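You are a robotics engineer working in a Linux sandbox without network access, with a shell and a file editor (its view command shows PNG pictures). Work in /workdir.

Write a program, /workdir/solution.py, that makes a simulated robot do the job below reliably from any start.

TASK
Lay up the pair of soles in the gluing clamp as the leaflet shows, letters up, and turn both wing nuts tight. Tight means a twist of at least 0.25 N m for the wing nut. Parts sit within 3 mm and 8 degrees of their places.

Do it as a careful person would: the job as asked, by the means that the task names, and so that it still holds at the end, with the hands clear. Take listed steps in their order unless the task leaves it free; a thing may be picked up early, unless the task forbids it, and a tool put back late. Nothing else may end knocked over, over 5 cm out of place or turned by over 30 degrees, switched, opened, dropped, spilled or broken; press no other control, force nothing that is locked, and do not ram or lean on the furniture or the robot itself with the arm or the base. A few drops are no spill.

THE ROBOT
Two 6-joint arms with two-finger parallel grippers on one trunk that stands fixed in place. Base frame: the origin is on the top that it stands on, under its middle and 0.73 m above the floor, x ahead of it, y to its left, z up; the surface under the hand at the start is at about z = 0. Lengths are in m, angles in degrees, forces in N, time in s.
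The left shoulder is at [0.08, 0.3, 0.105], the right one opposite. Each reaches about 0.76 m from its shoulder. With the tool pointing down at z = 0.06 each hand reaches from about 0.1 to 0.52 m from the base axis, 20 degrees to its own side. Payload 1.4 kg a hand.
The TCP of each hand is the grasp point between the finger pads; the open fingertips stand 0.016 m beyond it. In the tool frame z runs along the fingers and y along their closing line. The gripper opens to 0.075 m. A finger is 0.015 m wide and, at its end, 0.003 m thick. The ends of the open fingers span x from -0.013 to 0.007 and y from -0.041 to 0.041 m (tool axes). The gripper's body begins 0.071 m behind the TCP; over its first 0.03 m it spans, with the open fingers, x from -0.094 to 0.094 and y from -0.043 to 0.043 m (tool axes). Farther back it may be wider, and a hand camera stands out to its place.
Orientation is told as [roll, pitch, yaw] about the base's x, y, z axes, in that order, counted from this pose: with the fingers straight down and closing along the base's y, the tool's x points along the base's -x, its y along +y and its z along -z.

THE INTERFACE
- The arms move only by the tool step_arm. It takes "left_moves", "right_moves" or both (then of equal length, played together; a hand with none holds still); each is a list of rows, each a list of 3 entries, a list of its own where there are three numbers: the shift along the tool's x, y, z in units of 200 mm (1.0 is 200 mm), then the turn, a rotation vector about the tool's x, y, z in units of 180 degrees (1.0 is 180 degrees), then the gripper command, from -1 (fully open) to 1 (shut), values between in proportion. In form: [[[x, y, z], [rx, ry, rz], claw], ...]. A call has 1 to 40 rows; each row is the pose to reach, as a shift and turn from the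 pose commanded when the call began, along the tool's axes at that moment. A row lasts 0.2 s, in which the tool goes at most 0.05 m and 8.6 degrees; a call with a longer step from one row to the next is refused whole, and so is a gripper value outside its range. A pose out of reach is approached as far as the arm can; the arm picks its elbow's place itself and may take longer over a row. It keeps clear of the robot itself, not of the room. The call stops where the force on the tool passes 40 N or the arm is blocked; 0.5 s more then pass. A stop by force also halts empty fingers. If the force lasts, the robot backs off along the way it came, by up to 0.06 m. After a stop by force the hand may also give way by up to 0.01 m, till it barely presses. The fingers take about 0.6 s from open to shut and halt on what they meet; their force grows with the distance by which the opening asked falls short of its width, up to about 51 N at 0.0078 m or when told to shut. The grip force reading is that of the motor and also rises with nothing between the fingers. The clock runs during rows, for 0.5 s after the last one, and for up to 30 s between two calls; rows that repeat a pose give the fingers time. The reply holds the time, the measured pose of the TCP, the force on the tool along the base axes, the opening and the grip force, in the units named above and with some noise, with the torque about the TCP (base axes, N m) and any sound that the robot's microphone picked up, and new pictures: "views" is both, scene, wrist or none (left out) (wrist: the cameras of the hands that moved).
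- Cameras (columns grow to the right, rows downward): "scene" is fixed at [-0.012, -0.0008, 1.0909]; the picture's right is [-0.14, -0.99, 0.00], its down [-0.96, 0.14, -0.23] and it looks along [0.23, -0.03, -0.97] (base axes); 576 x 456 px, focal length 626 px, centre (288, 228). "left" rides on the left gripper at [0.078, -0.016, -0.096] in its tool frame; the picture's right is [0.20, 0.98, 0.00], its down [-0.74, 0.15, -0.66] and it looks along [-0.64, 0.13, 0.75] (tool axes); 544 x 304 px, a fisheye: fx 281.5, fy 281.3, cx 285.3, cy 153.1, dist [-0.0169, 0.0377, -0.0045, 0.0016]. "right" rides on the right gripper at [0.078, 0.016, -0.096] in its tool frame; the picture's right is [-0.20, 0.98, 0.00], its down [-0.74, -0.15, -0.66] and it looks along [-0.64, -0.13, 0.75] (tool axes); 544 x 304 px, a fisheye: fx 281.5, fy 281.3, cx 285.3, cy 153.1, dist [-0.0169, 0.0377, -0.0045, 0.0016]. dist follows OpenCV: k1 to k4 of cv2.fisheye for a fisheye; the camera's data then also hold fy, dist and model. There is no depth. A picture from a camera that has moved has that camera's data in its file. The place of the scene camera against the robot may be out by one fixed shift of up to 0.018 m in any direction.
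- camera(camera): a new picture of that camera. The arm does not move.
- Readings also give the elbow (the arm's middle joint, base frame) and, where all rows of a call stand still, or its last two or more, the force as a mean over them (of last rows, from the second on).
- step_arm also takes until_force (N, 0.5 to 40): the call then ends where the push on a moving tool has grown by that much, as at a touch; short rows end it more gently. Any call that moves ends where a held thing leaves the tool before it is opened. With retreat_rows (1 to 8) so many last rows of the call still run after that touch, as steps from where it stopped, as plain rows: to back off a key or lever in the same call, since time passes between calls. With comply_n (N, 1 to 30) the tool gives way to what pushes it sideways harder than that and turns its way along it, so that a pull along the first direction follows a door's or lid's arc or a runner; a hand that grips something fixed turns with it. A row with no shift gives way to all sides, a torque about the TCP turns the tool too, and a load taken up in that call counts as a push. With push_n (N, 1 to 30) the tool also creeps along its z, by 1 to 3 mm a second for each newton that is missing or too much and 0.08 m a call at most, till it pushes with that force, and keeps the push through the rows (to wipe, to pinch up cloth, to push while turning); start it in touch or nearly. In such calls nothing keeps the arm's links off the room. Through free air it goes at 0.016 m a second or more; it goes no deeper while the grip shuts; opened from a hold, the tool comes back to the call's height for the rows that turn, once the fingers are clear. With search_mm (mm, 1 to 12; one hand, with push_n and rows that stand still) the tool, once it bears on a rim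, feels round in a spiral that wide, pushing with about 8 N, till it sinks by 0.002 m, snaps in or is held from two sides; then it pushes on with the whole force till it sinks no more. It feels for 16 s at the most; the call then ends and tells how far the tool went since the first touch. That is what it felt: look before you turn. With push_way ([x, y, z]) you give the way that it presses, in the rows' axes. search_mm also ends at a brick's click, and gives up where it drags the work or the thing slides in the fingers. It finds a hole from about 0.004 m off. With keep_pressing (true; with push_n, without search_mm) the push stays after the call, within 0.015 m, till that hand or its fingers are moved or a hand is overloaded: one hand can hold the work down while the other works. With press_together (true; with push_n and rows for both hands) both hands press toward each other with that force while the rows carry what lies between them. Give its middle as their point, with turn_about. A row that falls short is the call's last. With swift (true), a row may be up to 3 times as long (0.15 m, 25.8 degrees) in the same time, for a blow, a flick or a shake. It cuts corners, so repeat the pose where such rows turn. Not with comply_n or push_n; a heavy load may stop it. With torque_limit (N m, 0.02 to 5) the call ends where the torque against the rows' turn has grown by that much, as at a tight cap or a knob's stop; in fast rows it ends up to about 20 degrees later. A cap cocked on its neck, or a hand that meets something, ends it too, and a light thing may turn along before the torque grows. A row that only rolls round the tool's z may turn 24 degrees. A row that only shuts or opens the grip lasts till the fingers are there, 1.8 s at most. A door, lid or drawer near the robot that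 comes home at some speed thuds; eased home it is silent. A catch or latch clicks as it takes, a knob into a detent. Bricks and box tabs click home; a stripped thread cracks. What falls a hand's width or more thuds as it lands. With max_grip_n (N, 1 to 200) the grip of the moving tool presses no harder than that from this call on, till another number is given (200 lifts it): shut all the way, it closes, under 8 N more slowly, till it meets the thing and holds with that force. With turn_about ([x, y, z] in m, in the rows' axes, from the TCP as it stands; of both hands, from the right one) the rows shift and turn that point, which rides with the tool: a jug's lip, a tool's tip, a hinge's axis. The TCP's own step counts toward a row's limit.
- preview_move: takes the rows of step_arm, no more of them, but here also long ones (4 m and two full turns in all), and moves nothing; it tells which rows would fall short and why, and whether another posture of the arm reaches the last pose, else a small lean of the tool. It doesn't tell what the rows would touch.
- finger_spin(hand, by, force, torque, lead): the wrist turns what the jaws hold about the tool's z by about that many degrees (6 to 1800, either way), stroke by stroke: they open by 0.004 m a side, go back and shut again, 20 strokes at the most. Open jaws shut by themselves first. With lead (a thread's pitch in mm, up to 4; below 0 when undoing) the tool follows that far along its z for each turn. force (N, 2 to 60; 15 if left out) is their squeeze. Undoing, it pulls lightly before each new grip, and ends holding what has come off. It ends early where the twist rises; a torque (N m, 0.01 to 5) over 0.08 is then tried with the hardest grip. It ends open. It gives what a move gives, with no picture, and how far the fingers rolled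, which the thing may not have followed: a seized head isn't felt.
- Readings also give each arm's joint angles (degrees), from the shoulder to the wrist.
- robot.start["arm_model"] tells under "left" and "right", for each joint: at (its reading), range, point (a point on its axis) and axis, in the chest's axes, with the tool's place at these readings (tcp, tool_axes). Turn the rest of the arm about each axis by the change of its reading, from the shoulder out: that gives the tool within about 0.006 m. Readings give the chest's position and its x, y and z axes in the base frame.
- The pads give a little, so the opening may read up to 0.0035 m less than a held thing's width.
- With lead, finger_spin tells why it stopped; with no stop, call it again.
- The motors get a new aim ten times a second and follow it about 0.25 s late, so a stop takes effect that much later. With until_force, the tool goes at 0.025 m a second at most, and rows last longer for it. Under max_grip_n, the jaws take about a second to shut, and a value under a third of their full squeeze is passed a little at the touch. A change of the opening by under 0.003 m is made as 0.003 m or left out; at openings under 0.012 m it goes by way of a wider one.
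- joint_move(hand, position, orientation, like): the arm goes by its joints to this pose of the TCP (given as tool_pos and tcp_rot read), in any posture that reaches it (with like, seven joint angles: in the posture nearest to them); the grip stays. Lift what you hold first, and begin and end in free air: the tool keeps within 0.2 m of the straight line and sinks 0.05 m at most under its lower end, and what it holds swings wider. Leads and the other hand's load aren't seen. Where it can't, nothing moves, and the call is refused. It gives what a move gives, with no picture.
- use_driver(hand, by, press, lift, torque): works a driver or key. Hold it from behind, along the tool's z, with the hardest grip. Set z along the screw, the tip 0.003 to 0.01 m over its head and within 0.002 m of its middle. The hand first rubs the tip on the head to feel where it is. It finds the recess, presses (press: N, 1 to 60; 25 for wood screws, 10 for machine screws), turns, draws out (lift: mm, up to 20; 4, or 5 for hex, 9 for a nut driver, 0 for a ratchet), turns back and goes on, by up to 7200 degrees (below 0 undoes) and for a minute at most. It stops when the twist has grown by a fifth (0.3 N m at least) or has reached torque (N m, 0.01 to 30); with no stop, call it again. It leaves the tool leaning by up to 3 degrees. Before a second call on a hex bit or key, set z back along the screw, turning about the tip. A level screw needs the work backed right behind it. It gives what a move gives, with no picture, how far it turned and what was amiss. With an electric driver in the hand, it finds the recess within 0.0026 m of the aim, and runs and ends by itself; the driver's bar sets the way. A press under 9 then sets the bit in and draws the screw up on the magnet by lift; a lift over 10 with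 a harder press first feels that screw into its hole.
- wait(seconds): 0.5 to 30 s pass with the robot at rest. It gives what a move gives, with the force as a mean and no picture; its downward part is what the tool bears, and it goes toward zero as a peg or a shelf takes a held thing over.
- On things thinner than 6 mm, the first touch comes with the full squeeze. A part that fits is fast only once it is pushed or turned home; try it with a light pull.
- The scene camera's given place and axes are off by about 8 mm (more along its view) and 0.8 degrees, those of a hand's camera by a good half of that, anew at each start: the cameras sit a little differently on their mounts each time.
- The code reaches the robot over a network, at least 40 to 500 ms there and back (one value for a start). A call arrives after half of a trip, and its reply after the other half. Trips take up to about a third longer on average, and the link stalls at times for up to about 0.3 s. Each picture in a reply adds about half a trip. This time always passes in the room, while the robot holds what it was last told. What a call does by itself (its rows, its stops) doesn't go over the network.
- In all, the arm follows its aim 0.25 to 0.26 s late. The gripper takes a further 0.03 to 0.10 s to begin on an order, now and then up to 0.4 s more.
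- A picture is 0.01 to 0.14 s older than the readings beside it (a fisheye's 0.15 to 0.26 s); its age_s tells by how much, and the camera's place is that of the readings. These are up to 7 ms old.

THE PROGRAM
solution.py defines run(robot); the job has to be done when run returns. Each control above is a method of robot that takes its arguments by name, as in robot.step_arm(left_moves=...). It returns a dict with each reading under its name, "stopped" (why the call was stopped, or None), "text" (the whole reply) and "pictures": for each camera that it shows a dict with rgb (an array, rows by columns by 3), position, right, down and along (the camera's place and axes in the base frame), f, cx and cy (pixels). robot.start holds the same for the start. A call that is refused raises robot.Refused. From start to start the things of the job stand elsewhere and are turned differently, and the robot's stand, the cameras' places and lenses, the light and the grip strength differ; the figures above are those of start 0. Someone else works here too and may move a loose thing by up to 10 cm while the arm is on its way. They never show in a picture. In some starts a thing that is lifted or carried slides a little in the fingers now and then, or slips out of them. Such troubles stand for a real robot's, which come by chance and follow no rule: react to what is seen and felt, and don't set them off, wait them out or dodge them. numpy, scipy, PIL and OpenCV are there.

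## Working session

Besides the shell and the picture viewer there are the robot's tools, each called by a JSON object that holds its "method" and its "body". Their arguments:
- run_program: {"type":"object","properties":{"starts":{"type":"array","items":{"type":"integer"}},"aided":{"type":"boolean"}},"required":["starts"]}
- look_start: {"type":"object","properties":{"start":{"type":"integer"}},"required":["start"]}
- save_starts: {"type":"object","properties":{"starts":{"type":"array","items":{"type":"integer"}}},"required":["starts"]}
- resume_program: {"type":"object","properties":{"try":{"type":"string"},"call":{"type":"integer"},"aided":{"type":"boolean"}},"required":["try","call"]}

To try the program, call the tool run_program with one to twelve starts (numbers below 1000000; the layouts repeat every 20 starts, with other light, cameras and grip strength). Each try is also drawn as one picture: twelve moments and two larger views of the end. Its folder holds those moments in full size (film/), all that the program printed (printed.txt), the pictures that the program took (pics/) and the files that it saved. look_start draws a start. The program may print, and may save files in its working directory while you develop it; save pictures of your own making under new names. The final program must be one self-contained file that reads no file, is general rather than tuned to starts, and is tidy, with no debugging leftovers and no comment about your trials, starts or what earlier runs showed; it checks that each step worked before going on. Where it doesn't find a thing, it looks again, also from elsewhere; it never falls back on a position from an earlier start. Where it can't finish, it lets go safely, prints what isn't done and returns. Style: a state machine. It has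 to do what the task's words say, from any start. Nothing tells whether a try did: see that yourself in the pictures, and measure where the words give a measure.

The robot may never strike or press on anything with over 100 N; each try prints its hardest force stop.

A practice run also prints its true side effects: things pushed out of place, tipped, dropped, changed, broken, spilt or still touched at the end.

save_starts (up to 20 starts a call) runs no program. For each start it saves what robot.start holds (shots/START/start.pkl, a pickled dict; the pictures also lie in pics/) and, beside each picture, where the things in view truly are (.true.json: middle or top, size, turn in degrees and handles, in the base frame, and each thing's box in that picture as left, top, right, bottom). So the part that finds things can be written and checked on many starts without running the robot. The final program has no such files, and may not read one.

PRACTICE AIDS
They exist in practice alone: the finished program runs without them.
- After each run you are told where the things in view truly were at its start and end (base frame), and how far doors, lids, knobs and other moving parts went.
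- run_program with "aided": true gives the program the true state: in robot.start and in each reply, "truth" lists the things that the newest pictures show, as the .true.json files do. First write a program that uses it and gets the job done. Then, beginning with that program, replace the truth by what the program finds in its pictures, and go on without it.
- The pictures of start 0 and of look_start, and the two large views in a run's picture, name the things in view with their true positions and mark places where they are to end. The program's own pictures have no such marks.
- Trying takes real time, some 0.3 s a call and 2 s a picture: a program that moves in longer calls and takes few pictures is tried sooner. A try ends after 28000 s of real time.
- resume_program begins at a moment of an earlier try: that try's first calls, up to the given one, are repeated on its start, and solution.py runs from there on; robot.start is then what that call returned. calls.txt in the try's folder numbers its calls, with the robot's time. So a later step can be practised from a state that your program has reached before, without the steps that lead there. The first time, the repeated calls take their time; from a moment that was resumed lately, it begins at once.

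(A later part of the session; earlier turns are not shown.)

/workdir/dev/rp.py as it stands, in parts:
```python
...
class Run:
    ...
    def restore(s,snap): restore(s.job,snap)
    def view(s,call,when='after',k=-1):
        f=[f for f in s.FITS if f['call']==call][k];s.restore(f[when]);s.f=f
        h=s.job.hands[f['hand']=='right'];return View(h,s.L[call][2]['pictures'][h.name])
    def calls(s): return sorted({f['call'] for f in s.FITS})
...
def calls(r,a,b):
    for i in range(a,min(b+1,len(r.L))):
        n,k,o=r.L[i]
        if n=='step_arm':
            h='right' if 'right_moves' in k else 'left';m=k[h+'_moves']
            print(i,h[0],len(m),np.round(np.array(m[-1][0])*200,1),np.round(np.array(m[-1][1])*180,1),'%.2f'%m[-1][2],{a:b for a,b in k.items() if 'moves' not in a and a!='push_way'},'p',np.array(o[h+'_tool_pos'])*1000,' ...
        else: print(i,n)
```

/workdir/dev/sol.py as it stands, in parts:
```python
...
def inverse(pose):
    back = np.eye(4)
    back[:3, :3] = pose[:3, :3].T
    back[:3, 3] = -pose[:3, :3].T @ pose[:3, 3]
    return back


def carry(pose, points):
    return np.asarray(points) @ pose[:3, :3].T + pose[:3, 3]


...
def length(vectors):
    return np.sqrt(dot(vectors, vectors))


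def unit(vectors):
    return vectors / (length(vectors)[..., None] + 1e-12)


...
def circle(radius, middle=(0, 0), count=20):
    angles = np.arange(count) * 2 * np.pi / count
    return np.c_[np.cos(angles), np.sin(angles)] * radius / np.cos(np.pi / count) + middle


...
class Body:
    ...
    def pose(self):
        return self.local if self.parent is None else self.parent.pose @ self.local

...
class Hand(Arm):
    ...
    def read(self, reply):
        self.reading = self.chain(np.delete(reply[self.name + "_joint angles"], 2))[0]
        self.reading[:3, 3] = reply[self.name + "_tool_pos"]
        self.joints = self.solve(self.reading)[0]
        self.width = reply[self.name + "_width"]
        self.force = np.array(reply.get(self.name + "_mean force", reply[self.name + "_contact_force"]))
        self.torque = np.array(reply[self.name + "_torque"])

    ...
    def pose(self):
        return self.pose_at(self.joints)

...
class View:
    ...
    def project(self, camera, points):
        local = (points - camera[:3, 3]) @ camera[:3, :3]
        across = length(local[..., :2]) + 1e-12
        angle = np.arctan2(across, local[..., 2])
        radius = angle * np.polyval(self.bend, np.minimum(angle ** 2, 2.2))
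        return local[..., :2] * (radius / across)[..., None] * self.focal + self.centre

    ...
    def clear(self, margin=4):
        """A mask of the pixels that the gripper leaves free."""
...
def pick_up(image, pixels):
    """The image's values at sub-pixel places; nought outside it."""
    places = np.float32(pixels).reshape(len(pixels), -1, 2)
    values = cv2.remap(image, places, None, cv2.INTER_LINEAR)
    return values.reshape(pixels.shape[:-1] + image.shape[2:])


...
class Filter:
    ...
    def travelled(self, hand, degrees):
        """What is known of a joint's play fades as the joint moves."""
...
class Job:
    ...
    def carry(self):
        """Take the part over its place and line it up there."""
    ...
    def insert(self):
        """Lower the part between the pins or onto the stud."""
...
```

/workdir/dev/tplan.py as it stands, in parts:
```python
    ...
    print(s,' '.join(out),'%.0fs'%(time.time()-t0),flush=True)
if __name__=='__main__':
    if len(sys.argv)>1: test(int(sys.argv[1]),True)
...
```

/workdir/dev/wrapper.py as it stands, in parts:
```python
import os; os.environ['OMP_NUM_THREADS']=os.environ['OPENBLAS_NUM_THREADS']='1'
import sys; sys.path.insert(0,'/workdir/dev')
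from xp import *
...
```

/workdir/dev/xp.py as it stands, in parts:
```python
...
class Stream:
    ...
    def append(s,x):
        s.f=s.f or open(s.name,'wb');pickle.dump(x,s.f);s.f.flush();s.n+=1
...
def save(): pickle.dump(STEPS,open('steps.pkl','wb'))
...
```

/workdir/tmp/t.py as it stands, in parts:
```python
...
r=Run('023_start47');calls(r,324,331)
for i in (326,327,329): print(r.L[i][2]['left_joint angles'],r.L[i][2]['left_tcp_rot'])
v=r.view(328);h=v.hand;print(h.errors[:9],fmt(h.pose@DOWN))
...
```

View /workdir/runs/027_start105/film.png

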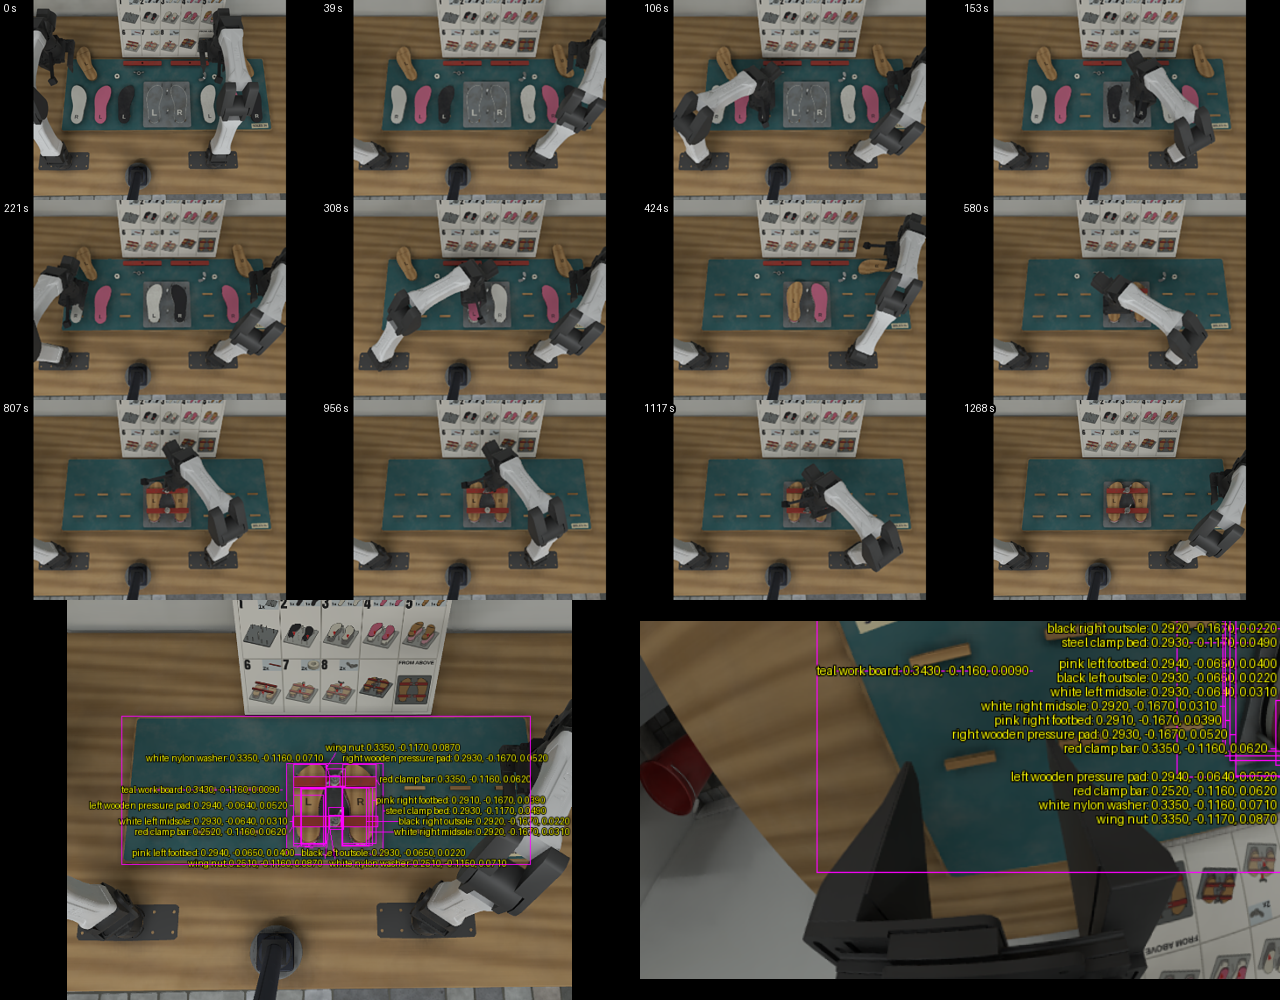

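```bash
cd /workdir; export OMP_NUM_THREADS=1 OPENBLAS_NUM_THREADS=1; cat > tmp/b.py <<'E'
import sys; sys.path.insert(0,'dev')
from rp import *
for name,a,b in (('027_start102',326,337),('027_start105',300,309),('027_start105',342,352),('027_start100',284,293),('027_start107',318,329)):
    r=Run(name);print(name)
    for i in range(a,b+1):
        n,k,o=r.L[i]
        if n=='step_arm':
            h='right' if 'right_moves' in k else 'left';m=k[h+'_moves']
            print(i,len(m),np.round(np.array(m[-1][0])*200,1),'p',np.round(np.array(o[h+'_tool_pos'])*1000,1),o[h+'_tcp_rot'],'F',o[h+'_contact_force'],'T',o[h+'_torque'],'w',o[h+'_width'],'STOP' if o['stopped'] else '')
    for l in open(r.dir+'/trace.txt'):
        if l[0]=='[' and a-6<=int(l[1:l.index(']')])<=b and ('fit bar' in l or 'grip' in l): print('   ',l.strip()[:130])
E
python3 tmp/b.py
```

```text
027_start102
326 2 [ 1.2 -0.2  2.3] p [ 250.1 -124.4  105.7] [3.0, -21.3, 89.6] F [-2.8, -1.6, 13.9] T [0.06, -0.12, 0.04] w 0.0196 
327 3 [ 1.5 -0.3  2.9] p [ 250.1 -124.5  104.5] [2.9, -21.5, 89.6] F [-2.0, -1.6, 17.1] T [0.08, -0.15, 0.01] w 0.0196 
328 5 [-3.5 -0.1 -3. ] p [ 249.7 -123.   105.9] [3.3, -20.6, 89.5] F [-3.0, -4.7, 16.5] T [-0.02, -0.27, 0.0] w 0.0196 
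329 2 [ 0.9 -0.3  2.3] p [ 249.8 -123.1  105.4] [2.9, -20.9, 89.4] F [-2.1, -0.9, 19.0] T [-0.01, -0.13, 0.0] w 0.0196 
330 3 [ 1.1 -0.3  3. ] p [ 249.5 -122.2  103.2] [3.0, -20.8, 89.6] F [-2.7, -2.9, 23.7] T [-0.07, -0.25, 0.04] w 0.0196 
331 3 [ 1.4 -0.4  3.1] p [ 249.  -121.7  101.1] [3.0, -21.0, 89.5] F [-3.2, -3.2, 23.4] T [0.06, -0.18, 0.04] w 0.0196 
332 4 [2.3 0.1 6.8] p [ 248.8 -117.9  103.5] [2.8, -22.7, 89.6] F [-2.9, -3.1, 22.0] T [-0.12, -0.34, 0.03] w 0.0196 STOP
333 40 [14.2 -2.3 26.5] p [256.1 -88.2  83.6] [1.7, -30.1, 95.9] F [-2.8, 7.1, 18.7] T [-0.1, 0.04, -0.13] w 0.02 
334 15 [ 1.5  0.6 -0.4] p [256.4 -84.4  82.6] [2.1, -31.2, 92.1] F [-1.9, 9.5, 15.3] T [-0.13, -0.05, -0.09] w 0.0198 
336 6 [-13.    0.2 -18.5] p [255.  -99.5  94.2] [2.5, -25.5, 91.6] F [-2.9, 3.4, -0.2] T [0.4, -0.02, 0.06] w 0.0198 
337 5 [ 16.3   5.5 -29.2] p [ 251.  -134.2  113.3] [3.1, -17.0, 88.5] F [1.1, 2.2, 1.4] T [0.32, -0.05, 0.01] w 0.02 
    [320]  fit bar q0.85 n61 d0.0mm 0.1deg seat(-0.8 1.1 37.5 | yaw 179.9 tilt 0.4)
    [335]  fit bar q0.05 n61 d0.0mm 0.0deg (257.1 -69.2 71.0 | yaw -86.7 tilt 11.3)
    [335]  fit bar q0.07 n60 d0.0mm 0.0deg (257.1 -69.2 71.0 | yaw -86.7 tilt 11.3)
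027_start105
300 3 [1.4 0.3 2.8] p [ 331.8 -119.   110. ] [-0.8, -21.6, 87.3] F [-1.6, -2.7, 22.8] T [-0.05, 0.18, 0.02] w 0.0196 
301 5 [-1.  -2.3 -3.8] p [ 332.7 -119.   110.4] [0.3, -21.0, 86.9] F [-2.7, -2.0, 15.6] T [-0.08, 0.02, -0.02] w 0.0196 
302 2 [ 1.  -0.5  1.7] p [ 332.9 -119.7  110.2] [-0.1, -21.3, 87.1] F [-1.4, -0.4, 20.4] T [-0.08, 0.07, -0.03] w 0.0196 
303 2 [ 1.1 -0.3  2.8] p [ 332.4 -119.5  108.4] [0.0, -21.4, 87.0] F [-2.3, -1.0, 23.9] T [-0.04, 0.16, -0.03] w 0.0196 
304 3 [ 1.3 -0.4  3. ] p [ 331.9 -119.8  105.8] [0.3, -21.3, 87.0] F [-0.9, -3.0, 25.0] T [0.07, 0.2, 0.05] w 0.0196 
305 4 [2.4 1.1 6.5] p [ 330.6 -118.4  102. ] [0.1, -21.5, 87.0] F [-1.1, -3.7, 31.8] T [0.01, 0.21, 0.02] w 0.0197 
306 40 [ 7.3 -1.5 20.6] p [ 330.6 -115.8  105.1] [-0.9, -23.4, 84.0] F [-0.3, -2.6, 17.4] T [-0.11, 0.09, 0.08] w 0.0197 STOP
308 3 [-3.5 -0.1 -8. ] p [ 330.2 -116.5  107.3] [-0.5, -22.5, 84.0] F [-2.6, -1.3, -2.2] T [0.09, -0.03, -0.01] w 0.0196 
309 4 [ -2.3  -1.4 -13.2] p [ 329.5 -121.6  119.2] [0.4, -20.3, 86.9] F [0.4, 0.5, -2.2] T [-0.04, -0.02, -0.03] w 0.0196 
    [307]  fit bar q0.00 n59 d0.0mm 0.0deg seat(4.2 -0.2 25.5 | yaw -3.3 tilt 2.4)
    [307]  fit bar q0.23 n110 d0.0mm 0.0deg seat(4.2 -0.2 25.5 | yaw -3.3 tilt 2.4)
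027_start105
342 4 [1.2 0.1 0.5] p [ 247.3 -114.1  110.7] [-1.2, -2.8, 87.4] F [-1.7, 2.0, 15.2] T [-0.05, 0.04, 0.02] w 0.0197 
343 3 [0.3 0.4 3.5] p [ 246.6 -113.9  109.3] [-1.1, -2.7, 87.5] F [-1.0, 3.4, 21.6] T [-0.06, 0.05, -0.01] w 0.0197 
344 4 [-2.4  0.1 -0.8] p [ 246.8 -112.8  109.3] [-1.4, -1.9, 87.6] F [-2.2, 2.4, 21.5] T [-0.05, 0.1, 0.0] w 0.0197 
345 3 [-0.2  0.3  3.1] p [ 245.8 -114.   107.2] [-1.2, -1.8, 87.2] F [-0.4, 3.2, 26.1] T [-0.05, 0.17, 0.02] w 0.0197 
346 3 [-0.8 -0.   3.5] p [ 245.3 -112.9  104.1] [-1.3, -2.0, 87.1] F [-2.2, 3.1, 26.0] T [-0.22, -0.02, 0.05] w 0.0197 
347 3 [-0.2 -0.1  3.3] p [ 245.4 -112.5  101.6] [-0.9, -2.1, 87.1] F [-2.1, 2.8, 24.0] T [0.0, 0.03, -0.05] w 0.0197 
348 4 [0.9 0.5 6.7] p [ 246.5 -111.2  105.8] [-1.9, -3.2, 87.0] F [-2.6, 1.1, 15.2] T [0.1, 0.05, -0.01] w 0.0197 STOP
349 40 [ 1.7  1.9 30.8] p [ 245.2 -111.4  100.8] [-2.8, -3.0, 87.7] F [-2.4, 1.4, 16.6] T [-0.02, 0.01, 0.03] w 0.0197 STOP
351 3 [-0.5 -0.4 -8.6] p [ 244.6 -111.7  103.2] [-2.2, -2.7, 87.6] F [-1.8, -1.7, -3.7] T [-0.02, -0.06, 0.0] w 0.0197 
352 4 [  0.7  -2.1 -12.8] p [ 246.  -111.8  116.3] [-0.2, -2.2, 86.6] F [-2.3, -1.4, -3.9] T [0.04, 0.0, -0.02] w 0.0197 
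    [336]  fit bar q0.80 n59 d1.2mm 1.2deg seat(-1.9 1.5 40.7 | yaw -0.1 tilt 1.3)
    [338]  fit bar q0.80 n59 d0.1mm 0.1deg seat(-0.4 1.4 38.7 | yaw -0.1 tilt 0.2)
    [350]  fit bar q0.00 n60 d0.0mm 0.0deg seat(1.6 0.7 25.4 | yaw 0.6 tilt 2.1)
    [350]  fit bar q0.37 n93 d0.0mm 0.0deg seat(1.6 0.7 25.4 | yaw 0.6 tilt 2.1)
027_start100
284 3 [0.4 0.1 4.3] p [145.6 -71.6 108.2] [0.1, -0.5, 94.5] F [-0.3, 2.5, 22.8] T [0.08, 0.07, -0.01] w 0.0196 
285 5 [-2.8 -0.2 -3.1] p [145.6 -70.  109.5] [0.2, -0.1, 94.7] F [-0.2, 1.3, 13.1] T [0.08, 0.08, 0.01] w 0.0196 
286 2 [-0.4 -0.1  2.8] p [146.2 -70.2 109.1] [0.3, 0.4, 94.4] F [0.0, 1.6, 21.1] T [0.09, 0.05, 0.02] w 0.0196 
287 3 [-0.7  0.1  3.8] p [145.2 -71.3 106.3] [0.0, 0.5, 94.5] F [-1.0, 2.8, 23.8] T [-0.07, 0.0, 0.02] w 0.0199 
288 3 [-1.5 -0.5  4.2] p [145.1 -71.  103.1] [0.1, 0.1, 94.1] F [-1.9, 2.7, 25.8] T [-0.09, -0.01, 0.02] w 0.0199 
289 4 [1.1 0.2 7.2] p [145.6 -69.7 104.7] [-0.3, -1.1, 94.1] F [-1.1, 0.6, 13.7] T [-0.11, 0.01, -0.03] w 0.0199 STOP
290 40 [ 0.3  0.5 29. ] p [145.6 -69.7 102.3] [-1.0, -1.3, 94.1] F [-1.0, 0.1, 16.7] T [0.3, 0.01, 0.01] w 0.0199 STOP
292 3 [-0.2 -0.2 -9.2] p [145.8 -70.2 106. ] [-0.7, -0.8, 94.0] F [-2.0, -2.6, -4.0] T [-0.01, -0.05, -0.05] w 0.0199 
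293 4 [  0.5  -0.3 -12.2] p [146.1 -69.9 117.2] [0.8, 0.0, 94.4] F [-1.5, -2.5, -3.9] T [0.03, -0.02, -0.01] w 0.0199 
    [278]  fit bar q0.79 n63 d0.1mm 0.1deg seat(0.9 -1.1 38.5 | yaw 0.1 tilt 0.3)
    [291]  fit bar q0.04 n71 d0.0mm 0.0deg seat(1.6 -0.3 24.8 | yaw -0.2 tilt 2.0)
    [291]  fit bar q0.14 n88 d0.0mm 0.0deg seat(1.6 -0.3 24.8 | yaw -0.2 tilt 2.0)
027_start107
318 2 [ 0.5 -0.3  3. ] p [ 244.7 -115.6  116.7] [-2.1, -22.3, -89.0] F [0.2, -1.3, -2.5] T [0.04, 0.02, 0.01] w 0.0195 
319 4 [0.7 0.2 2.5] p [ 245.3 -116.4  114.5] [-2.0, -22.6, -89.1] F [-0.5, 1.3, -3.0] T [0.01, 0.03, -0.04] w 0.0195 
320 3 [1.1 0.1 2.8] p [ 245.2 -117.2  112.6] [-1.9, -22.7, -89.1] F [0.7, -1.5, -1.5] T [0.02, 0.01, 0.03] w 0.0195 
321 3 [1.4 0.1 3. ] p [ 245.1 -117.1  109.1] [-1.9, -22.7, -89.1] F [2.6, -3.0, -2.4] T [0.01, 0.04, 0.01] w 0.0195 
322 3 [1.4 0.1 2.9] p [ 245.4 -117.3  104.6] [-2.0, -22.7, -89.1] F [-0.2, 1.5, -1.8] T [0.02, 0.02, 0.0] w 0.0195 
323 4 [2.3 0.4 6.6] p [ 245.1 -116.8   97.4] [-2.2, -22.8, -89.0] F [0.5, -2.7, -1.1] T [0.03, 0.0, -0.01] w 0.0195 
324 4 [2.4 0.3 6. ] p [ 245.3 -117.5   92.3] [-2.0, -22.8, -89.5] F [-1.2, 0.6, -1.6] T [0.02, 0.06, 0.01] w 0.0195 
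325 40 [ 5.8 -0.1  9.9] p [ 244.3 -118.    87.3] [-2.6, -23.5, -83.9] F [0.9, -0.6, 10.8] T [0.11, -0.02, 0.02] w 0.0195 
326 15 [-1.4  0.4  0.6] p [ 244.8 -118.1   87.2] [-2.1, -23.5, -88.7] F [-1.9, 4.8, 8.5] T [0.05, -0.01, 0.05] w 0.0195 
328 7 [-10.6  -1.2 -26.8] p [ 245.2 -117.4  108.9] [-2.0, -22.9, -89.0] F [-0.7, 2.8, -3.6] T [0.0, 0.01, 0.01] w 0.0195 
329 4 [ -3.9  -1.  -12.1] p [ 244.8 -117.2  120.9] [-2.3, -22.5, -89.2] F [-2.2, 2.5, -3.4] T [0.03, 0.0, 0.0] w 0.0195 
    [313]  fit bar q0.56 n80 d0.3mm 0.5deg (467.7 -9.2 29.0 | yaw -90.2 tilt 0.3)
    [313]  fit bar q0.62 n81 d0.3mm 1.9deg (467.8 -9.3 29.0 | yaw -90.1 tilt 1.7)
    [313] grip width 19.5 inhand (-5.4 0.4 18.8 | yaw 0.1 tilt 19.8)
    [315]  fit bar q0.79 n73 d0.3mm 0.1deg seat(2.3 0.3 39.1 | yaw 179.2 tilt 0.8)
    [317]  fit bar q0.75 n71 d0.1mm 0.1deg seat(1.7 -0.4 35.8 | yaw -179.9 tilt 0.7)
    [327]  fit bar q0.78 n58 d0.2mm 0.3deg seat(-1.6 -0.3 6.2 | yaw -179.4 tilt 0.7)
```

```bash
cd /workdir; export OMP_NUM_THREADS=1 OPENBLAS_NUM_THREADS=1; cat > dev/ins.py <<'E'
import sys; sys.path.insert(0,'/workdir/dev')
from rp import *
import re
def inserts(name,kinds=('bar','washer','nut')):
    r=Run(name);j=r.job;T=open(r.dir+'/trace.txt').read().split('\n');steps=[(int(l[1:l.index(']')]),l.split('Step: ')[1]) for l in T if 'Step:' in l]
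    calls_=r.calls()
    for c0,c1 in zip(calls_,calls_[1:]):
        f=[f for f in r.FITS if f['call']==c0][-1];r.restore(f['after']);h=j.hands[f['hand']=='right']
        if h.held is None or h.held.kind not in kinds: continue
        st=[s for c,s in steps if c<=c0][-1];seat=[s for s in j.seats if s.name==st][0];S=j.bed.pose@seat.pose;out=[];part=h.held
        for i in range(c0+1,c1):
            n,k,o=r.L[i]
            if n!='step_arm' or h.name+'_moves' not in k: continue
            b=h.joints;h.read(o);j.filter.travelled(h,h.joints-b);e=inverse(S)@part.pose
            if length(e[:2,3])<.03 and e[2,3]<seat.rise+.004 and h.width<.024: out.append((i,*(e[:3,3]*1e3),h.force[2],(seat.rise-.004)*1e3,h.force))
        if len(out)>2: yield st,out
if __name__=='__main__':
  for name in sys.argv[2:]:
    for st,out in inserts(name,sys.argv[1].split(',')):
        print(name[-3:],st,out[0][0],'top %.0f'%out[0][5],' '.join('%.0f:%.0f'%(o[3],o[4]) for o in out))
E
python3 dev/ins.py bar,washer,nut 027_start102 027_start103 027_start105 027_start107 027_start108 027_start109 027_start100 027_start115 | sort -k3,3 -s
```

```text
102 toe bar 288 top 30 34:-1 32:-1 31:4 30:13 31:4 31:9 30:18 30:8 25:-1 23:-2 22:-1 15:-1 8:-2 -0:6 -0:5
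102 heel bar 321 top 30 34:-1 32:1 31:8 30:22 31:13 30:14 29:17 30:16 30:19 28:24 26:23 28:22
102 heel bar 341 top 30 33:1 30:-0 28:1 28:5 27:14 29:1 28:2 27:9 27:16 28:-2 28:1 27:8 26:16 28:0 28:2 26:2 23:3 20:20 -4:9 -4:8
103 toe bar 288 top 30 34:-1 32:-3 29:-1 26:-2 24:-1 16:-2 9:-2 -0:4 -0:2
103 heel bar 316 top 30 33:-1 31:-2 29:-2 25:-2 23:-1 17:-3 10:-1 0:0 0:3
105 toe bar 288 top 30 34:-2 33:-1 31:7 31:13 31:6 31:11 30:18 31:7 30:15 29:19 30:14 30:19 29:23 29:16 29:20 28:24 25:25 21:32 24:17
105 toe bar 313 top 30 33:-1 31:-1 28:-0 27:2 25:1 21:14 -3:4 -3:4
105 heel bar 339 top 30 35:-1 34:7 34:16 34:15 32:22 32:22 30:26 27:26 25:24 29:15 24:17
105 heel bar 356 top 30 34:-1 32:-2 29:-1 27:0 24:4 19:8 16:22 -5:4 -6:9
107 toe bar 290 top 30 34:-1 31:-1 29:0 27:-2 22:-1 16:-1 9:-1 0:3 0:1
107 heel bar 318 top 30 34:-2 32:-3 30:-2 27:-2 22:-2 15:-1 10:-2 5:11 5:8
107 heel bar 333 top 30 33:-1 33:-3 29:-1 26:-2 24:-1 16:-1 10:-2 0:3 -0:0
108 toe bar 271 top 30 35:-2 31:-1 29:-1 26:-2 24:-1 17:-1 10:-1 -1:2 -0:-0
108 heel bar 298 top 30 34:-3 32:-2 29:-1 26:-1 23:-2 16:-2 9:-2 -1:6 -0:8
109 toe bar 288 top 30 34:-1 32:2 32:7 31:16 32:12 31:18 29:22 31:15 30:22 28:22 25:24 21:33 27:16
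109 toe bar 307 top 30 34:-2 31:0 30:2 28:-0 27:14 30:0 29:1 27:6 23:3 21:22 -4:11 -4:12
109 heel bar 337 top 30 34:-1 33:-2 32:5 31:17 31:8 31:16 29:22 31:10 30:18 29:24 30:20 29:23 27:26 24:29 23:-0 -2:8 -2:6
100 toe bar 251 top 30 33:-2 30:-1 29:-1 25:-2 22:-1 15:-2 11:-1 -0:0 -0:1
100 heel bar 279 top 30 35:-2 32:1 32:8 32:4 32:14 30:23 31:13 31:21 28:24 25:26 27:14 24:17
100 heel bar 297 top 30 34:-2 31:-3 29:-0 27:2 25:9 23:23 24:18
100 heel bar 310 top 30 34:-0 32:1 30:3 27:2 24:2 18:10 15:25 -6:10 -6:13
115 toe bar 350 top 30 35:-1 31:-2 28:-2 25:-2 22:-3 16:-2 9:-2 0:8 -0:3
115 heel bar 378 top 30 32:-2 32:-3 30:-2 26:-2 23:-1 15:-1 10:-0 0:4 1:2
102 toe nut 431 top 5 10:-0 6:1 5:-0 2:0 0:3 0:4
102 toe nut 438 top 5 -1:2 -1:0 -3:5 -2:0 -3:1
102 heel nut 550 top 5 10:-0 8:1 5:-0 2:1 1:7 1:10
102 heel nut 557 top 5 -0:6 -1:0 -3:6 -2:-0 -2:-1
103 toe nut 415 top 5 9:0 6:0 4:0 2:3 1:10 1:8
103 toe nut 422 top 5 -0:5 -2:-0 -4:6 -1:1 -2:1
103 heel nut 536 top 5 10:0 7:1 5:1 2:1 2:10 1:9
103 heel nut 543 top 5 -0:7 -2:0 -4:7 -3:0 -4:1
105 toe nut 454 top 5 11:1 6:1 5:1 2:4 1:4 1:5
105 toe nut 461 top 5 0:3 -1:0 -3:7 -1:-0 -2:-3
105 heel nut 574 top 5 10:1 8:1 4:1 3:7 2:10 4:1 3:4 3:10 2:15 5:1 3:3 3:9 2:17 2:21
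105 heel nut 589 top 5 2:7 -2:0 -3:6 -2:-0 -3:-0
107 toe nut 413 top 5 9:2 6:0 5:0 3:-2 -0:1 -1:3
107 toe nut 420 top 5 -2:6 -1:-1 -3:8 -2:0 -2:-4
107 heel nut 535 top 5 11:1 8:0 5:7 5:13 3:1 1:-2 1:-2 1:8 1:9
107 heel nut 545 top 5 -0:6 -2:0 -3:6 -1:-0 -2:2
108 toe nut 406 top 5 10:0 7:1 6:8 6:13 6:6 6:12 1:4 1:11 1:13
108 toe nut 416 top 5 0:7 -2:1 -4:4 -3:0 -3:1
108 heel nut 572 top 5 10:1 8:5 8:12 8:7 7:18 1:14 1:19 1:20
108 heel nut 581 top 5 1:6 -1:0 -3:4 -2:0 -2:-1
109 toe nut 441 top 5 10:1 7:0 6:5 5:9 6:4 2:0 2:6 1:11 1:11
109 toe nut 451 top 5 0:6 -2:0 -4:8 -1:0 -2:0
109 heel nut 538 top 5 10:1 8:2 5:-0 2:1 1:9 0:9
109 heel nut 545 top 5 0:6 -2:0 -4:7 -2:0 -4:0
100 toe nut 408 top 5 9:0 7:2 7:7 6:13 7:11 7:13 5:23 6:11 2:8 2:11 1:16 1:22
100 toe nut 421 top 5 0:4 -1:0 -4:5 -3:0 -4:0
100 heel nut 535 top 5 10:0 8:5 7:14 6:23 7:13 6:22 3:26 -0:22 -1:23
100 heel nut 545 top 5 -0:6 -1:1 -3:6 -3:1 -4:1
115 toe nut 477 top 5 9:2 8:8 8:16 8:13 7:21 2:1 1:22 -0:24
115 toe nut 486 top 5 2:8 -2:0 -4:6 -2:1 -4:-0
115 heel nut 591 top 5 9:-2 7:0 5:1 2:1 1:4 1:7
115 heel nut 598 top 5 -1:6 -2:0 -4:9 -2:0 -3:0
102 toe washer 380 top 20 23:1 22:1 20:2 16:1 13:2 6:0 -1:2
102 heel washer 405 top 20 24:-0 22:1 19:1 16:0 14:1 5:0 0:4
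103 toe washer 344 top 20 25:1 23:1 19:1 16:1 12:-0 6:2 -0:3
103 heel washer 370 top 20 25:-1 22:1 19:1 16:1 13:1 6:1 1:5
105 toe washer 384 top 20 23:1 20:2 19:1 15:3 12:1 6:1 -0:3
105 heel washer 412 top 20 25:-1 23:1 20:1 16:-0 13:1 4:0 1:7
107 toe washer 361 top 20 24:1 23:0 19:-1 17:1 12:0 5:1 -1:2
107 heel washer 386 top 20 24:3 21:0 19:0 14:0 13:0 5:0 -0:5
108 toe washer 325 top 20 24:-1 23:2 19:0 15:1 12:-0 6:2 -1:2
108 heel washer 349 top 20 24:1 22:1 19:5 18:10 13:7 11:17
108 heel washer 361 top 20 23:1 22:0 19:1 17:1 13:1 6:0 1:5
109 toe washer 372 top 20 24:1 23:2 19:1 16:1 14:1 7:1 1:3
109 heel washer 396 top 20 24:0 21:0 19:1 17:1 14:2 6:1 -1:4
100 toe washer 337 top 20 24:2 22:1 19:0 16:1 12:0 6:2 -0:3
100 heel washer 362 top 20 24:2 22:0 19:2 15:2 13:1 6:-0 -0:1
115 toe washer 407 top 20 25:1 22:1 19:1 16:1 13:-2 6:0 1:9
115 heel washer 431 top 20 24:1 22:1 19:1 16:1 14:1 7:2 -0:5
```

```bash
cd /workdir; export OMP_NUM_THREADS=1 OPENBLAS_NUM_THREADS=1; python3 - <<'E'
import sys; sys.path.insert(0,'dev')
from rp import *
from PIL import Image
r=Run('027_start107');ims=[]
best=[]
for c in r.calls():
    if c>150: break
    v=r.view(c);j=r.job
    for x in (STUD_X,-STUD_X):
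        P=carry(j.bed.pose,[(x,0,z) for z in (.008,.03,.055,.078)]);px=v.project(v.camera,P)
        if pick_up(v.clear(),px).min()>.9: best.append((length(px[0]-px[3]),c,x))
for l,c,x in sorted(best)[::-1][:4]:
    v=r.view(c);P=carry(r.job.bed.pose,[(x,0,z) for z in (.008,.055,.078)]);px=v.project(v.camera,P);m=px[[0,2]].mean(0).astype(int)
    im=np.pad(r.L[c][2]['pictures'][v.hand.name]['rgb'],((80,80),(80,80),(0,0)))[m[1]+20:m[1]+140,m[0]+30:m[0]+130]
    im=cv2.resize(np.clip(im*1.5,0,255).astype(np.uint8),None,fx=4,fy=4,interpolation=cv2.INTER_CUBIC)
    for p in px: cv2.circle(im,tuple(((p-m+[50,60]+.5)*4).astype(int)),2,(255,255,0),-1)
    ims.append(im)
Image.fromarray(np.hstack(ims)).save('tmp/a.png')
E
```

```text
(no output)
```

View /workdir/tmp/a.png

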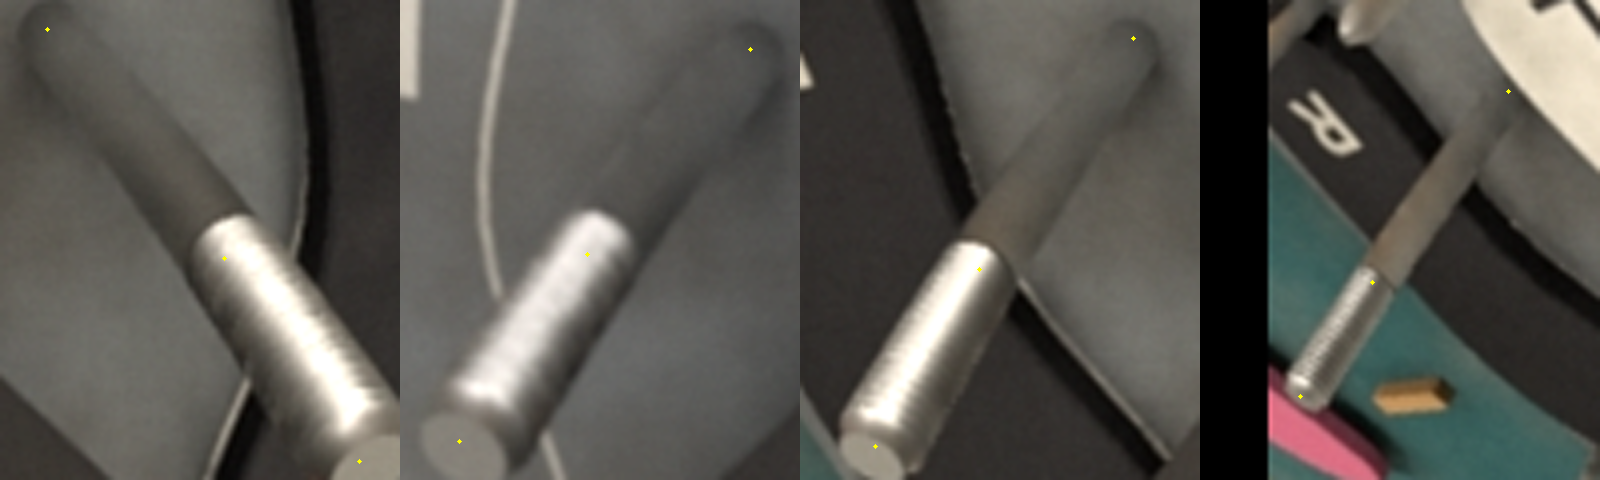

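```bash
cd /workdir; export OMP_NUM_THREADS=1 OPENBLAS_NUM_THREADS=1; cat > tmp/b.py <<'E'
import sys; sys.path.insert(0,'dev')
from ins import *
import ins
src=open('dev/ins.py').read().replace("out.append((i,*(e[:3,3]*1e3),","out.append((i,*(unit(h.pose[:2,:2].T)@(part.pose-S)[:2,3]*1e3),e[2,3]*1e3,").split("if __name__")[0]
exec(src)
rows=[]
for name in '027_start102 027_start103 027_start105 027_start107 027_start108 027_start109 027_start100 027_start115'.split():
    for st,out in inserts(name):
        if out[0][3]<out[0][5]: continue
        o=[x for x in out if x[3]>x[5]-8][:9]
        rows.append((st.split()[1],max(x[4] for x in o[:5])>6,'%s %s %d  '%(name[-3:],st,out[0][0])+' '.join('(%.1f,%.1f,%.0f)%.0f'%(x[1],x[2],x[3]-x[5],x[4]) for x in o[:6])))
for r_ in sorted(rows,key=lambda r:r[:2]): print(r_[2])
E
python3 tmp/b.py
```

```text
103 toe bar 288  (-0.1,0.1,4)-1 (-0.4,0.1,2)-3 (0.2,-0.0,-1)-1 (-0.3,0.0,-4)-2 (-0.0,0.0,-6)-1
103 heel bar 316  (0.5,-0.1,3)-1 (0.3,-0.1,1)-2 (0.2,0.3,-1)-2 (0.2,0.3,-5)-2 (0.4,0.2,-7)-1
105 toe bar 313  (1.5,0.8,3)-1 (-0.0,-0.1,1)-1 (-0.6,-0.4,-2)-0 (-1.3,0.1,-3)2 (-1.9,-0.1,-5)1
105 heel bar 356  (-0.5,0.7,4)-1 (0.2,0.2,2)-2 (0.2,-0.1,-1)-1 (-0.1,-0.4,-3)0 (-0.2,-0.6,-6)4
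107 toe bar 290  (-0.3,0.3,4)-1 (-0.3,0.1,1)-1 (0.2,-0.1,-1)0 (0.7,-0.0,-3)-2 (0.5,0.0,-8)-1
107 heel bar 318  (1.3,-0.4,4)-2 (0.4,0.3,2)-3 (-0.5,0.2,0)-2 (-0.4,0.0,-3)-2 (-0.6,0.3,-8)-2
107 heel bar 333  (0.5,-0.4,3)-1 (0.5,0.6,3)-3 (0.5,0.2,-1)-1 (0.1,0.1,-4)-2 (-0.1,-0.1,-6)-1
108 toe bar 271  (-0.5,0.4,5)-2 (-0.1,0.7,1)-1 (0.3,-0.2,-1)-1 (0.1,0.0,-4)-2 (0.0,-0.1,-6)-1
108 heel bar 298  (0.9,0.5,4)-3 (0.6,-0.2,2)-2 (0.6,0.4,-1)-1 (0.6,0.7,-4)-1 (0.4,0.8,-7)-2
100 toe bar 251  (-0.5,-0.9,3)-2 (0.2,-0.5,0)-1 (-0.3,-0.7,-1)-1 (0.1,0.1,-5)-2 (0.2,-0.2,-8)-1
100 heel bar 310  (1.1,0.2,4)-0 (0.5,0.4,2)1 (0.7,0.3,0)3 (2.0,0.1,-3)2 (2.6,0.7,-6)2
115 toe bar 350  (0.2,-0.9,5)-1 (-0.6,-0.3,1)-2 (-0.3,0.4,-2)-2 (0.5,-0.2,-5)-2 (0.7,-0.6,-8)-3
115 heel bar 378  (-0.8,1.4,2)-2 (-0.6,0.8,2)-3 (-0.9,-0.6,-0)-2 (-0.7,-0.2,-4)-2 (-1.3,-0.2,-7)-1
102 toe bar 288  (-0.9,-0.6,4)-1 (-0.1,0.6,2)-1 (0.1,0.6,1)4 (0.5,0.5,0)13 (0.9,0.4,1)4 (0.9,0.4,1)9
102 heel bar 321  (0.8,0.8,4)-1 (1.0,0.5,2)1 (0.5,0.9,1)8 (0.0,1.0,0)22 (0.3,0.4,1)13 (0.1,0.5,0)14
102 heel bar 341  (6.4,0.7,3)1 (0.2,0.5,0)-0 (-1.3,-0.0,-2)1 (-1.3,-0.3,-2)5 (-1.9,0.2,-3)14 (0.5,-1.0,-1)1
105 toe bar 288  (0.6,-0.0,4)-2 (-0.2,-0.7,3)-1 (-0.6,-0.6,1)7 (-0.4,-0.4,1)13 (-0.0,-0.7,1)6 (0.2,-0.6,1)11
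105 heel bar 339  (0.4,-0.4,5)-1 (-0.3,0.3,4)7 (0.4,-0.6,4)16 (0.7,-0.8,4)15 (0.5,-0.2,2)22 (-0.3,-0.7,2)22
109 toe bar 288  (1.1,-0.1,4)-1 (-0.1,-0.7,2)2 (-0.0,-0.6,2)7 (0.5,-0.3,1)16 (0.5,-0.1,2)12 (0.4,-0.2,1)18
109 toe bar 307  (0.6,-0.4,4)-2 (-0.3,-0.1,1)0 (-1.1,0.4,-0)2 (-2.5,0.8,-2)-0 (-2.2,1.4,-3)14 (-0.2,0.9,-0)0
109 heel bar 337  (-0.4,0.4,4)-1 (-0.5,0.0,3)-2 (-0.1,0.4,2)5 (0.5,0.7,1)17 (0.5,0.2,1)8 (0.8,0.6,1)16
100 heel bar 279  (-0.2,-0.3,5)-2 (-0.3,0.2,2)1 (-0.2,-0.3,2)8 (0.5,-1.0,2)4 (0.5,-0.3,2)14 (1.3,0.4,-0)23
100 heel bar 297  (0.8,0.6,4)-2 (0.8,1.1,1)-3 (-1.1,0.4,-1)-0 (-2.6,0.2,-3)2 (-2.8,0.1,-5)9 (-1.9,0.6,-7)23
102 toe nut 431  (0.3,0.1,5)-0 (1.4,-0.0,1)1 (0.6,-0.8,-0)-0 (0.6,-0.6,-3)0 (1.1,-0.4,-5)3 (1.0,-0.5,-5)4
105 toe nut 454  (0.5,-0.6,6)1 (0.9,0.2,1)1 (0.5,-0.0,-0)1 (-0.2,-0.6,-3)4 (-0.0,-0.5,-4)4 (1.0,-0.9,-4)5
107 toe nut 413  (-1.0,-0.4,4)2 (0.1,1.2,1)0 (-0.3,-0.4,-0)0 (0.7,-0.9,-3)-2 (0.3,-1.1,-5)1 (0.7,-1.4,-6)3
115 heel nut 591  (-0.6,1.0,4)-2 (0.5,0.2,2)0 (0.0,0.2,-0)1 (0.6,-0.9,-3)1 (1.0,-0.6,-4)4 (0.5,-0.5,-4)7
102 heel nut 550  (-0.0,0.2,5)-0 (0.7,0.2,2)1 (0.5,-0.3,-1)-0 (-0.3,-0.7,-3)1 (0.3,-0.8,-4)7 (0.6,-1.0,-4)10
103 toe nut 415  (0.1,-0.6,4)0 (0.1,-0.1,1)0 (0.2,-0.4,-1)0 (0.1,-0.8,-4)3 (0.4,-0.7,-4)10 (0.5,-0.9,-4)8
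103 heel nut 536  (0.2,-0.6,5)0 (-0.1,0.3,2)1 (0.5,-0.5,-0)1 (0.5,-0.8,-3)1 (0.2,-0.7,-4)10 (0.4,-1.0,-4)9
105 heel nut 574  (-0.2,-0.4,5)1 (-0.3,0.2,3)1 (0.6,-0.3,-1)1 (0.2,-0.3,-2)7 (0.9,-0.5,-3)10 (0.9,-0.3,-1)1
107 heel nut 535  (-0.1,0.3,5)1 (-0.6,-0.7,2)0 (-0.5,-0.9,0)7 (-0.1,-1.1,-0)13 (1.4,0.2,-2)1 (1.3,-0.2,-4)-2
108 toe nut 406  (0.2,-0.3,5)0 (-0.1,0.0,1)1 (0.7,-0.1,1)8 (1.6,-0.3,0)13 (1.7,-0.4,1)6 (1.9,-0.4,1)12
108 heel nut 572  (-0.5,-0.6,4)1 (-0.5,-0.5,3)5 (-0.1,-0.7,2)12 (0.2,-0.9,3)7 (0.7,-1.4,2)18 (1.6,-0.7,-4)14
109 toe nut 441  (-0.2,0.9,4)1 (0.5,0.2,2)0 (-0.1,0.0,1)5 (0.6,0.1,0)9 (0.8,-0.2,1)4 (1.8,-0.5,-3)0
109 heel nut 538  (0.2,0.3,5)1 (0.3,-0.4,2)2 (0.4,0.2,0)-0 (-0.4,-0.6,-3)1 (-0.0,-0.3,-5)9 (0.7,-0.3,-5)9
100 toe nut 408  (-0.5,1.0,3)0 (0.1,0.4,2)2 (0.3,0.4,2)7 (0.6,0.6,1)13 (1.2,0.4,2)11 (1.1,0.7,1)13
100 heel nut 535  (0.1,0.5,5)0 (0.2,-0.3,3)5 (0.3,-0.5,2)14 (0.5,0.2,1)23 (0.1,-0.4,2)13 (1.0,0.3,1)22
115 toe nut 477  (-0.7,0.9,4)2 (-0.3,-0.3,3)8 (-0.0,-0.4,2)16 (0.3,-0.5,3)13 (0.5,-0.5,2)21 (2.2,0.4,-3)1
102 toe washer 380  (-0.0,0.0,3)1 (-0.2,-0.3,2)1 (0.2,0.4,-0)2 (-1.0,0.2,-4)1 (-0.5,0.5,-7)2
102 heel washer 405  (0.7,-0.1,4)-0 (0.1,-0.2,2)1 (0.7,0.1,-1)1 (-0.2,0.1,-4)0 (0.3,0.0,-6)1
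103 toe washer 344  (0.1,-0.2,5)1 (-0.2,-0.1,3)1 (-0.0,-0.4,-1)1 (-0.6,-0.3,-4)1 (-0.7,-0.2,-8)-0
103 heel washer 370  (-0.6,-0.5,5)-1 (-0.1,-0.3,2)1 (0.2,0.1,-1)1 (0.5,-0.1,-4)1 (0.6,0.2,-7)1
105 toe washer 384  (0.5,1.3,3)1 (-0.2,0.4,-0)2 (-0.3,-0.0,-1)1 (0.1,-0.5,-5)3 (-0.1,-0.5,-8)1
105 heel washer 412  (0.7,-0.4,5)-1 (-0.4,-0.1,3)1 (-0.2,0.4,0)1 (-0.3,0.2,-4)-0 (-0.4,-0.7,-7)1
107 toe washer 361  (0.7,0.5,4)1 (1.0,-1.2,3)0 (0.3,-0.7,-1)-1 (0.1,-0.9,-3)1
107 heel washer 386  (1.0,1.0,4)3 (-0.2,-1.3,1)0 (-0.2,-0.2,-1)0 (0.0,-0.3,-6)0 (0.0,-0.6,-7)0
108 toe washer 325  (-0.3,0.0,4)-1 (-0.1,-0.3,3)2 (-0.0,-0.6,-1)0 (-0.4,-0.2,-5)1 (-0.3,0.2,-8)-0
108 heel washer 361  (-0.7,-0.4,3)1 (-0.2,0.2,2)0 (0.1,-0.2,-1)1 (0.0,-0.6,-3)1 (-0.0,-0.5,-7)1
109 toe washer 372  (0.3,-0.6,4)1 (0.7,-0.2,3)2 (-0.1,-0.7,-1)1 (-0.3,0.5,-4)1 (0.2,0.7,-6)1
109 heel washer 396  (0.4,0.0,4)0 (0.3,-0.4,1)0 (-0.2,0.4,-1)1 (0.0,-0.1,-3)1 (-0.5,0.4,-6)2
100 toe washer 337  (0.5,-0.4,4)2 (-0.7,-0.7,2)1 (-0.4,-0.2,-1)0 (-0.1,-0.2,-4)1
100 heel washer 362  (0.3,0.3,4)2 (0.5,0.0,2)0 (0.1,0.3,-1)2 (-0.2,-0.1,-5)2 (0.6,0.2,-7)1
115 toe washer 407  (-0.7,0.2,5)1 (-0.3,-0.1,2)1 (0.3,-0.1,-1)1 (0.4,0.4,-4)1 (0.3,0.2,-7)-2
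115 heel washer 431  (-0.1,-0.3,4)1 (0.5,0.4,2)1 (0.2,-0.2,-1)1 (0.3,-0.1,-4)1 (0.1,0.0,-6)1
108 heel washer 349  (0.3,0.0,4)1 (-0.5,0.1,2)1 (-0.2,0.3,-1)5 (0.1,0.4,-2)10 (0.2,-0.2,-7)7
```

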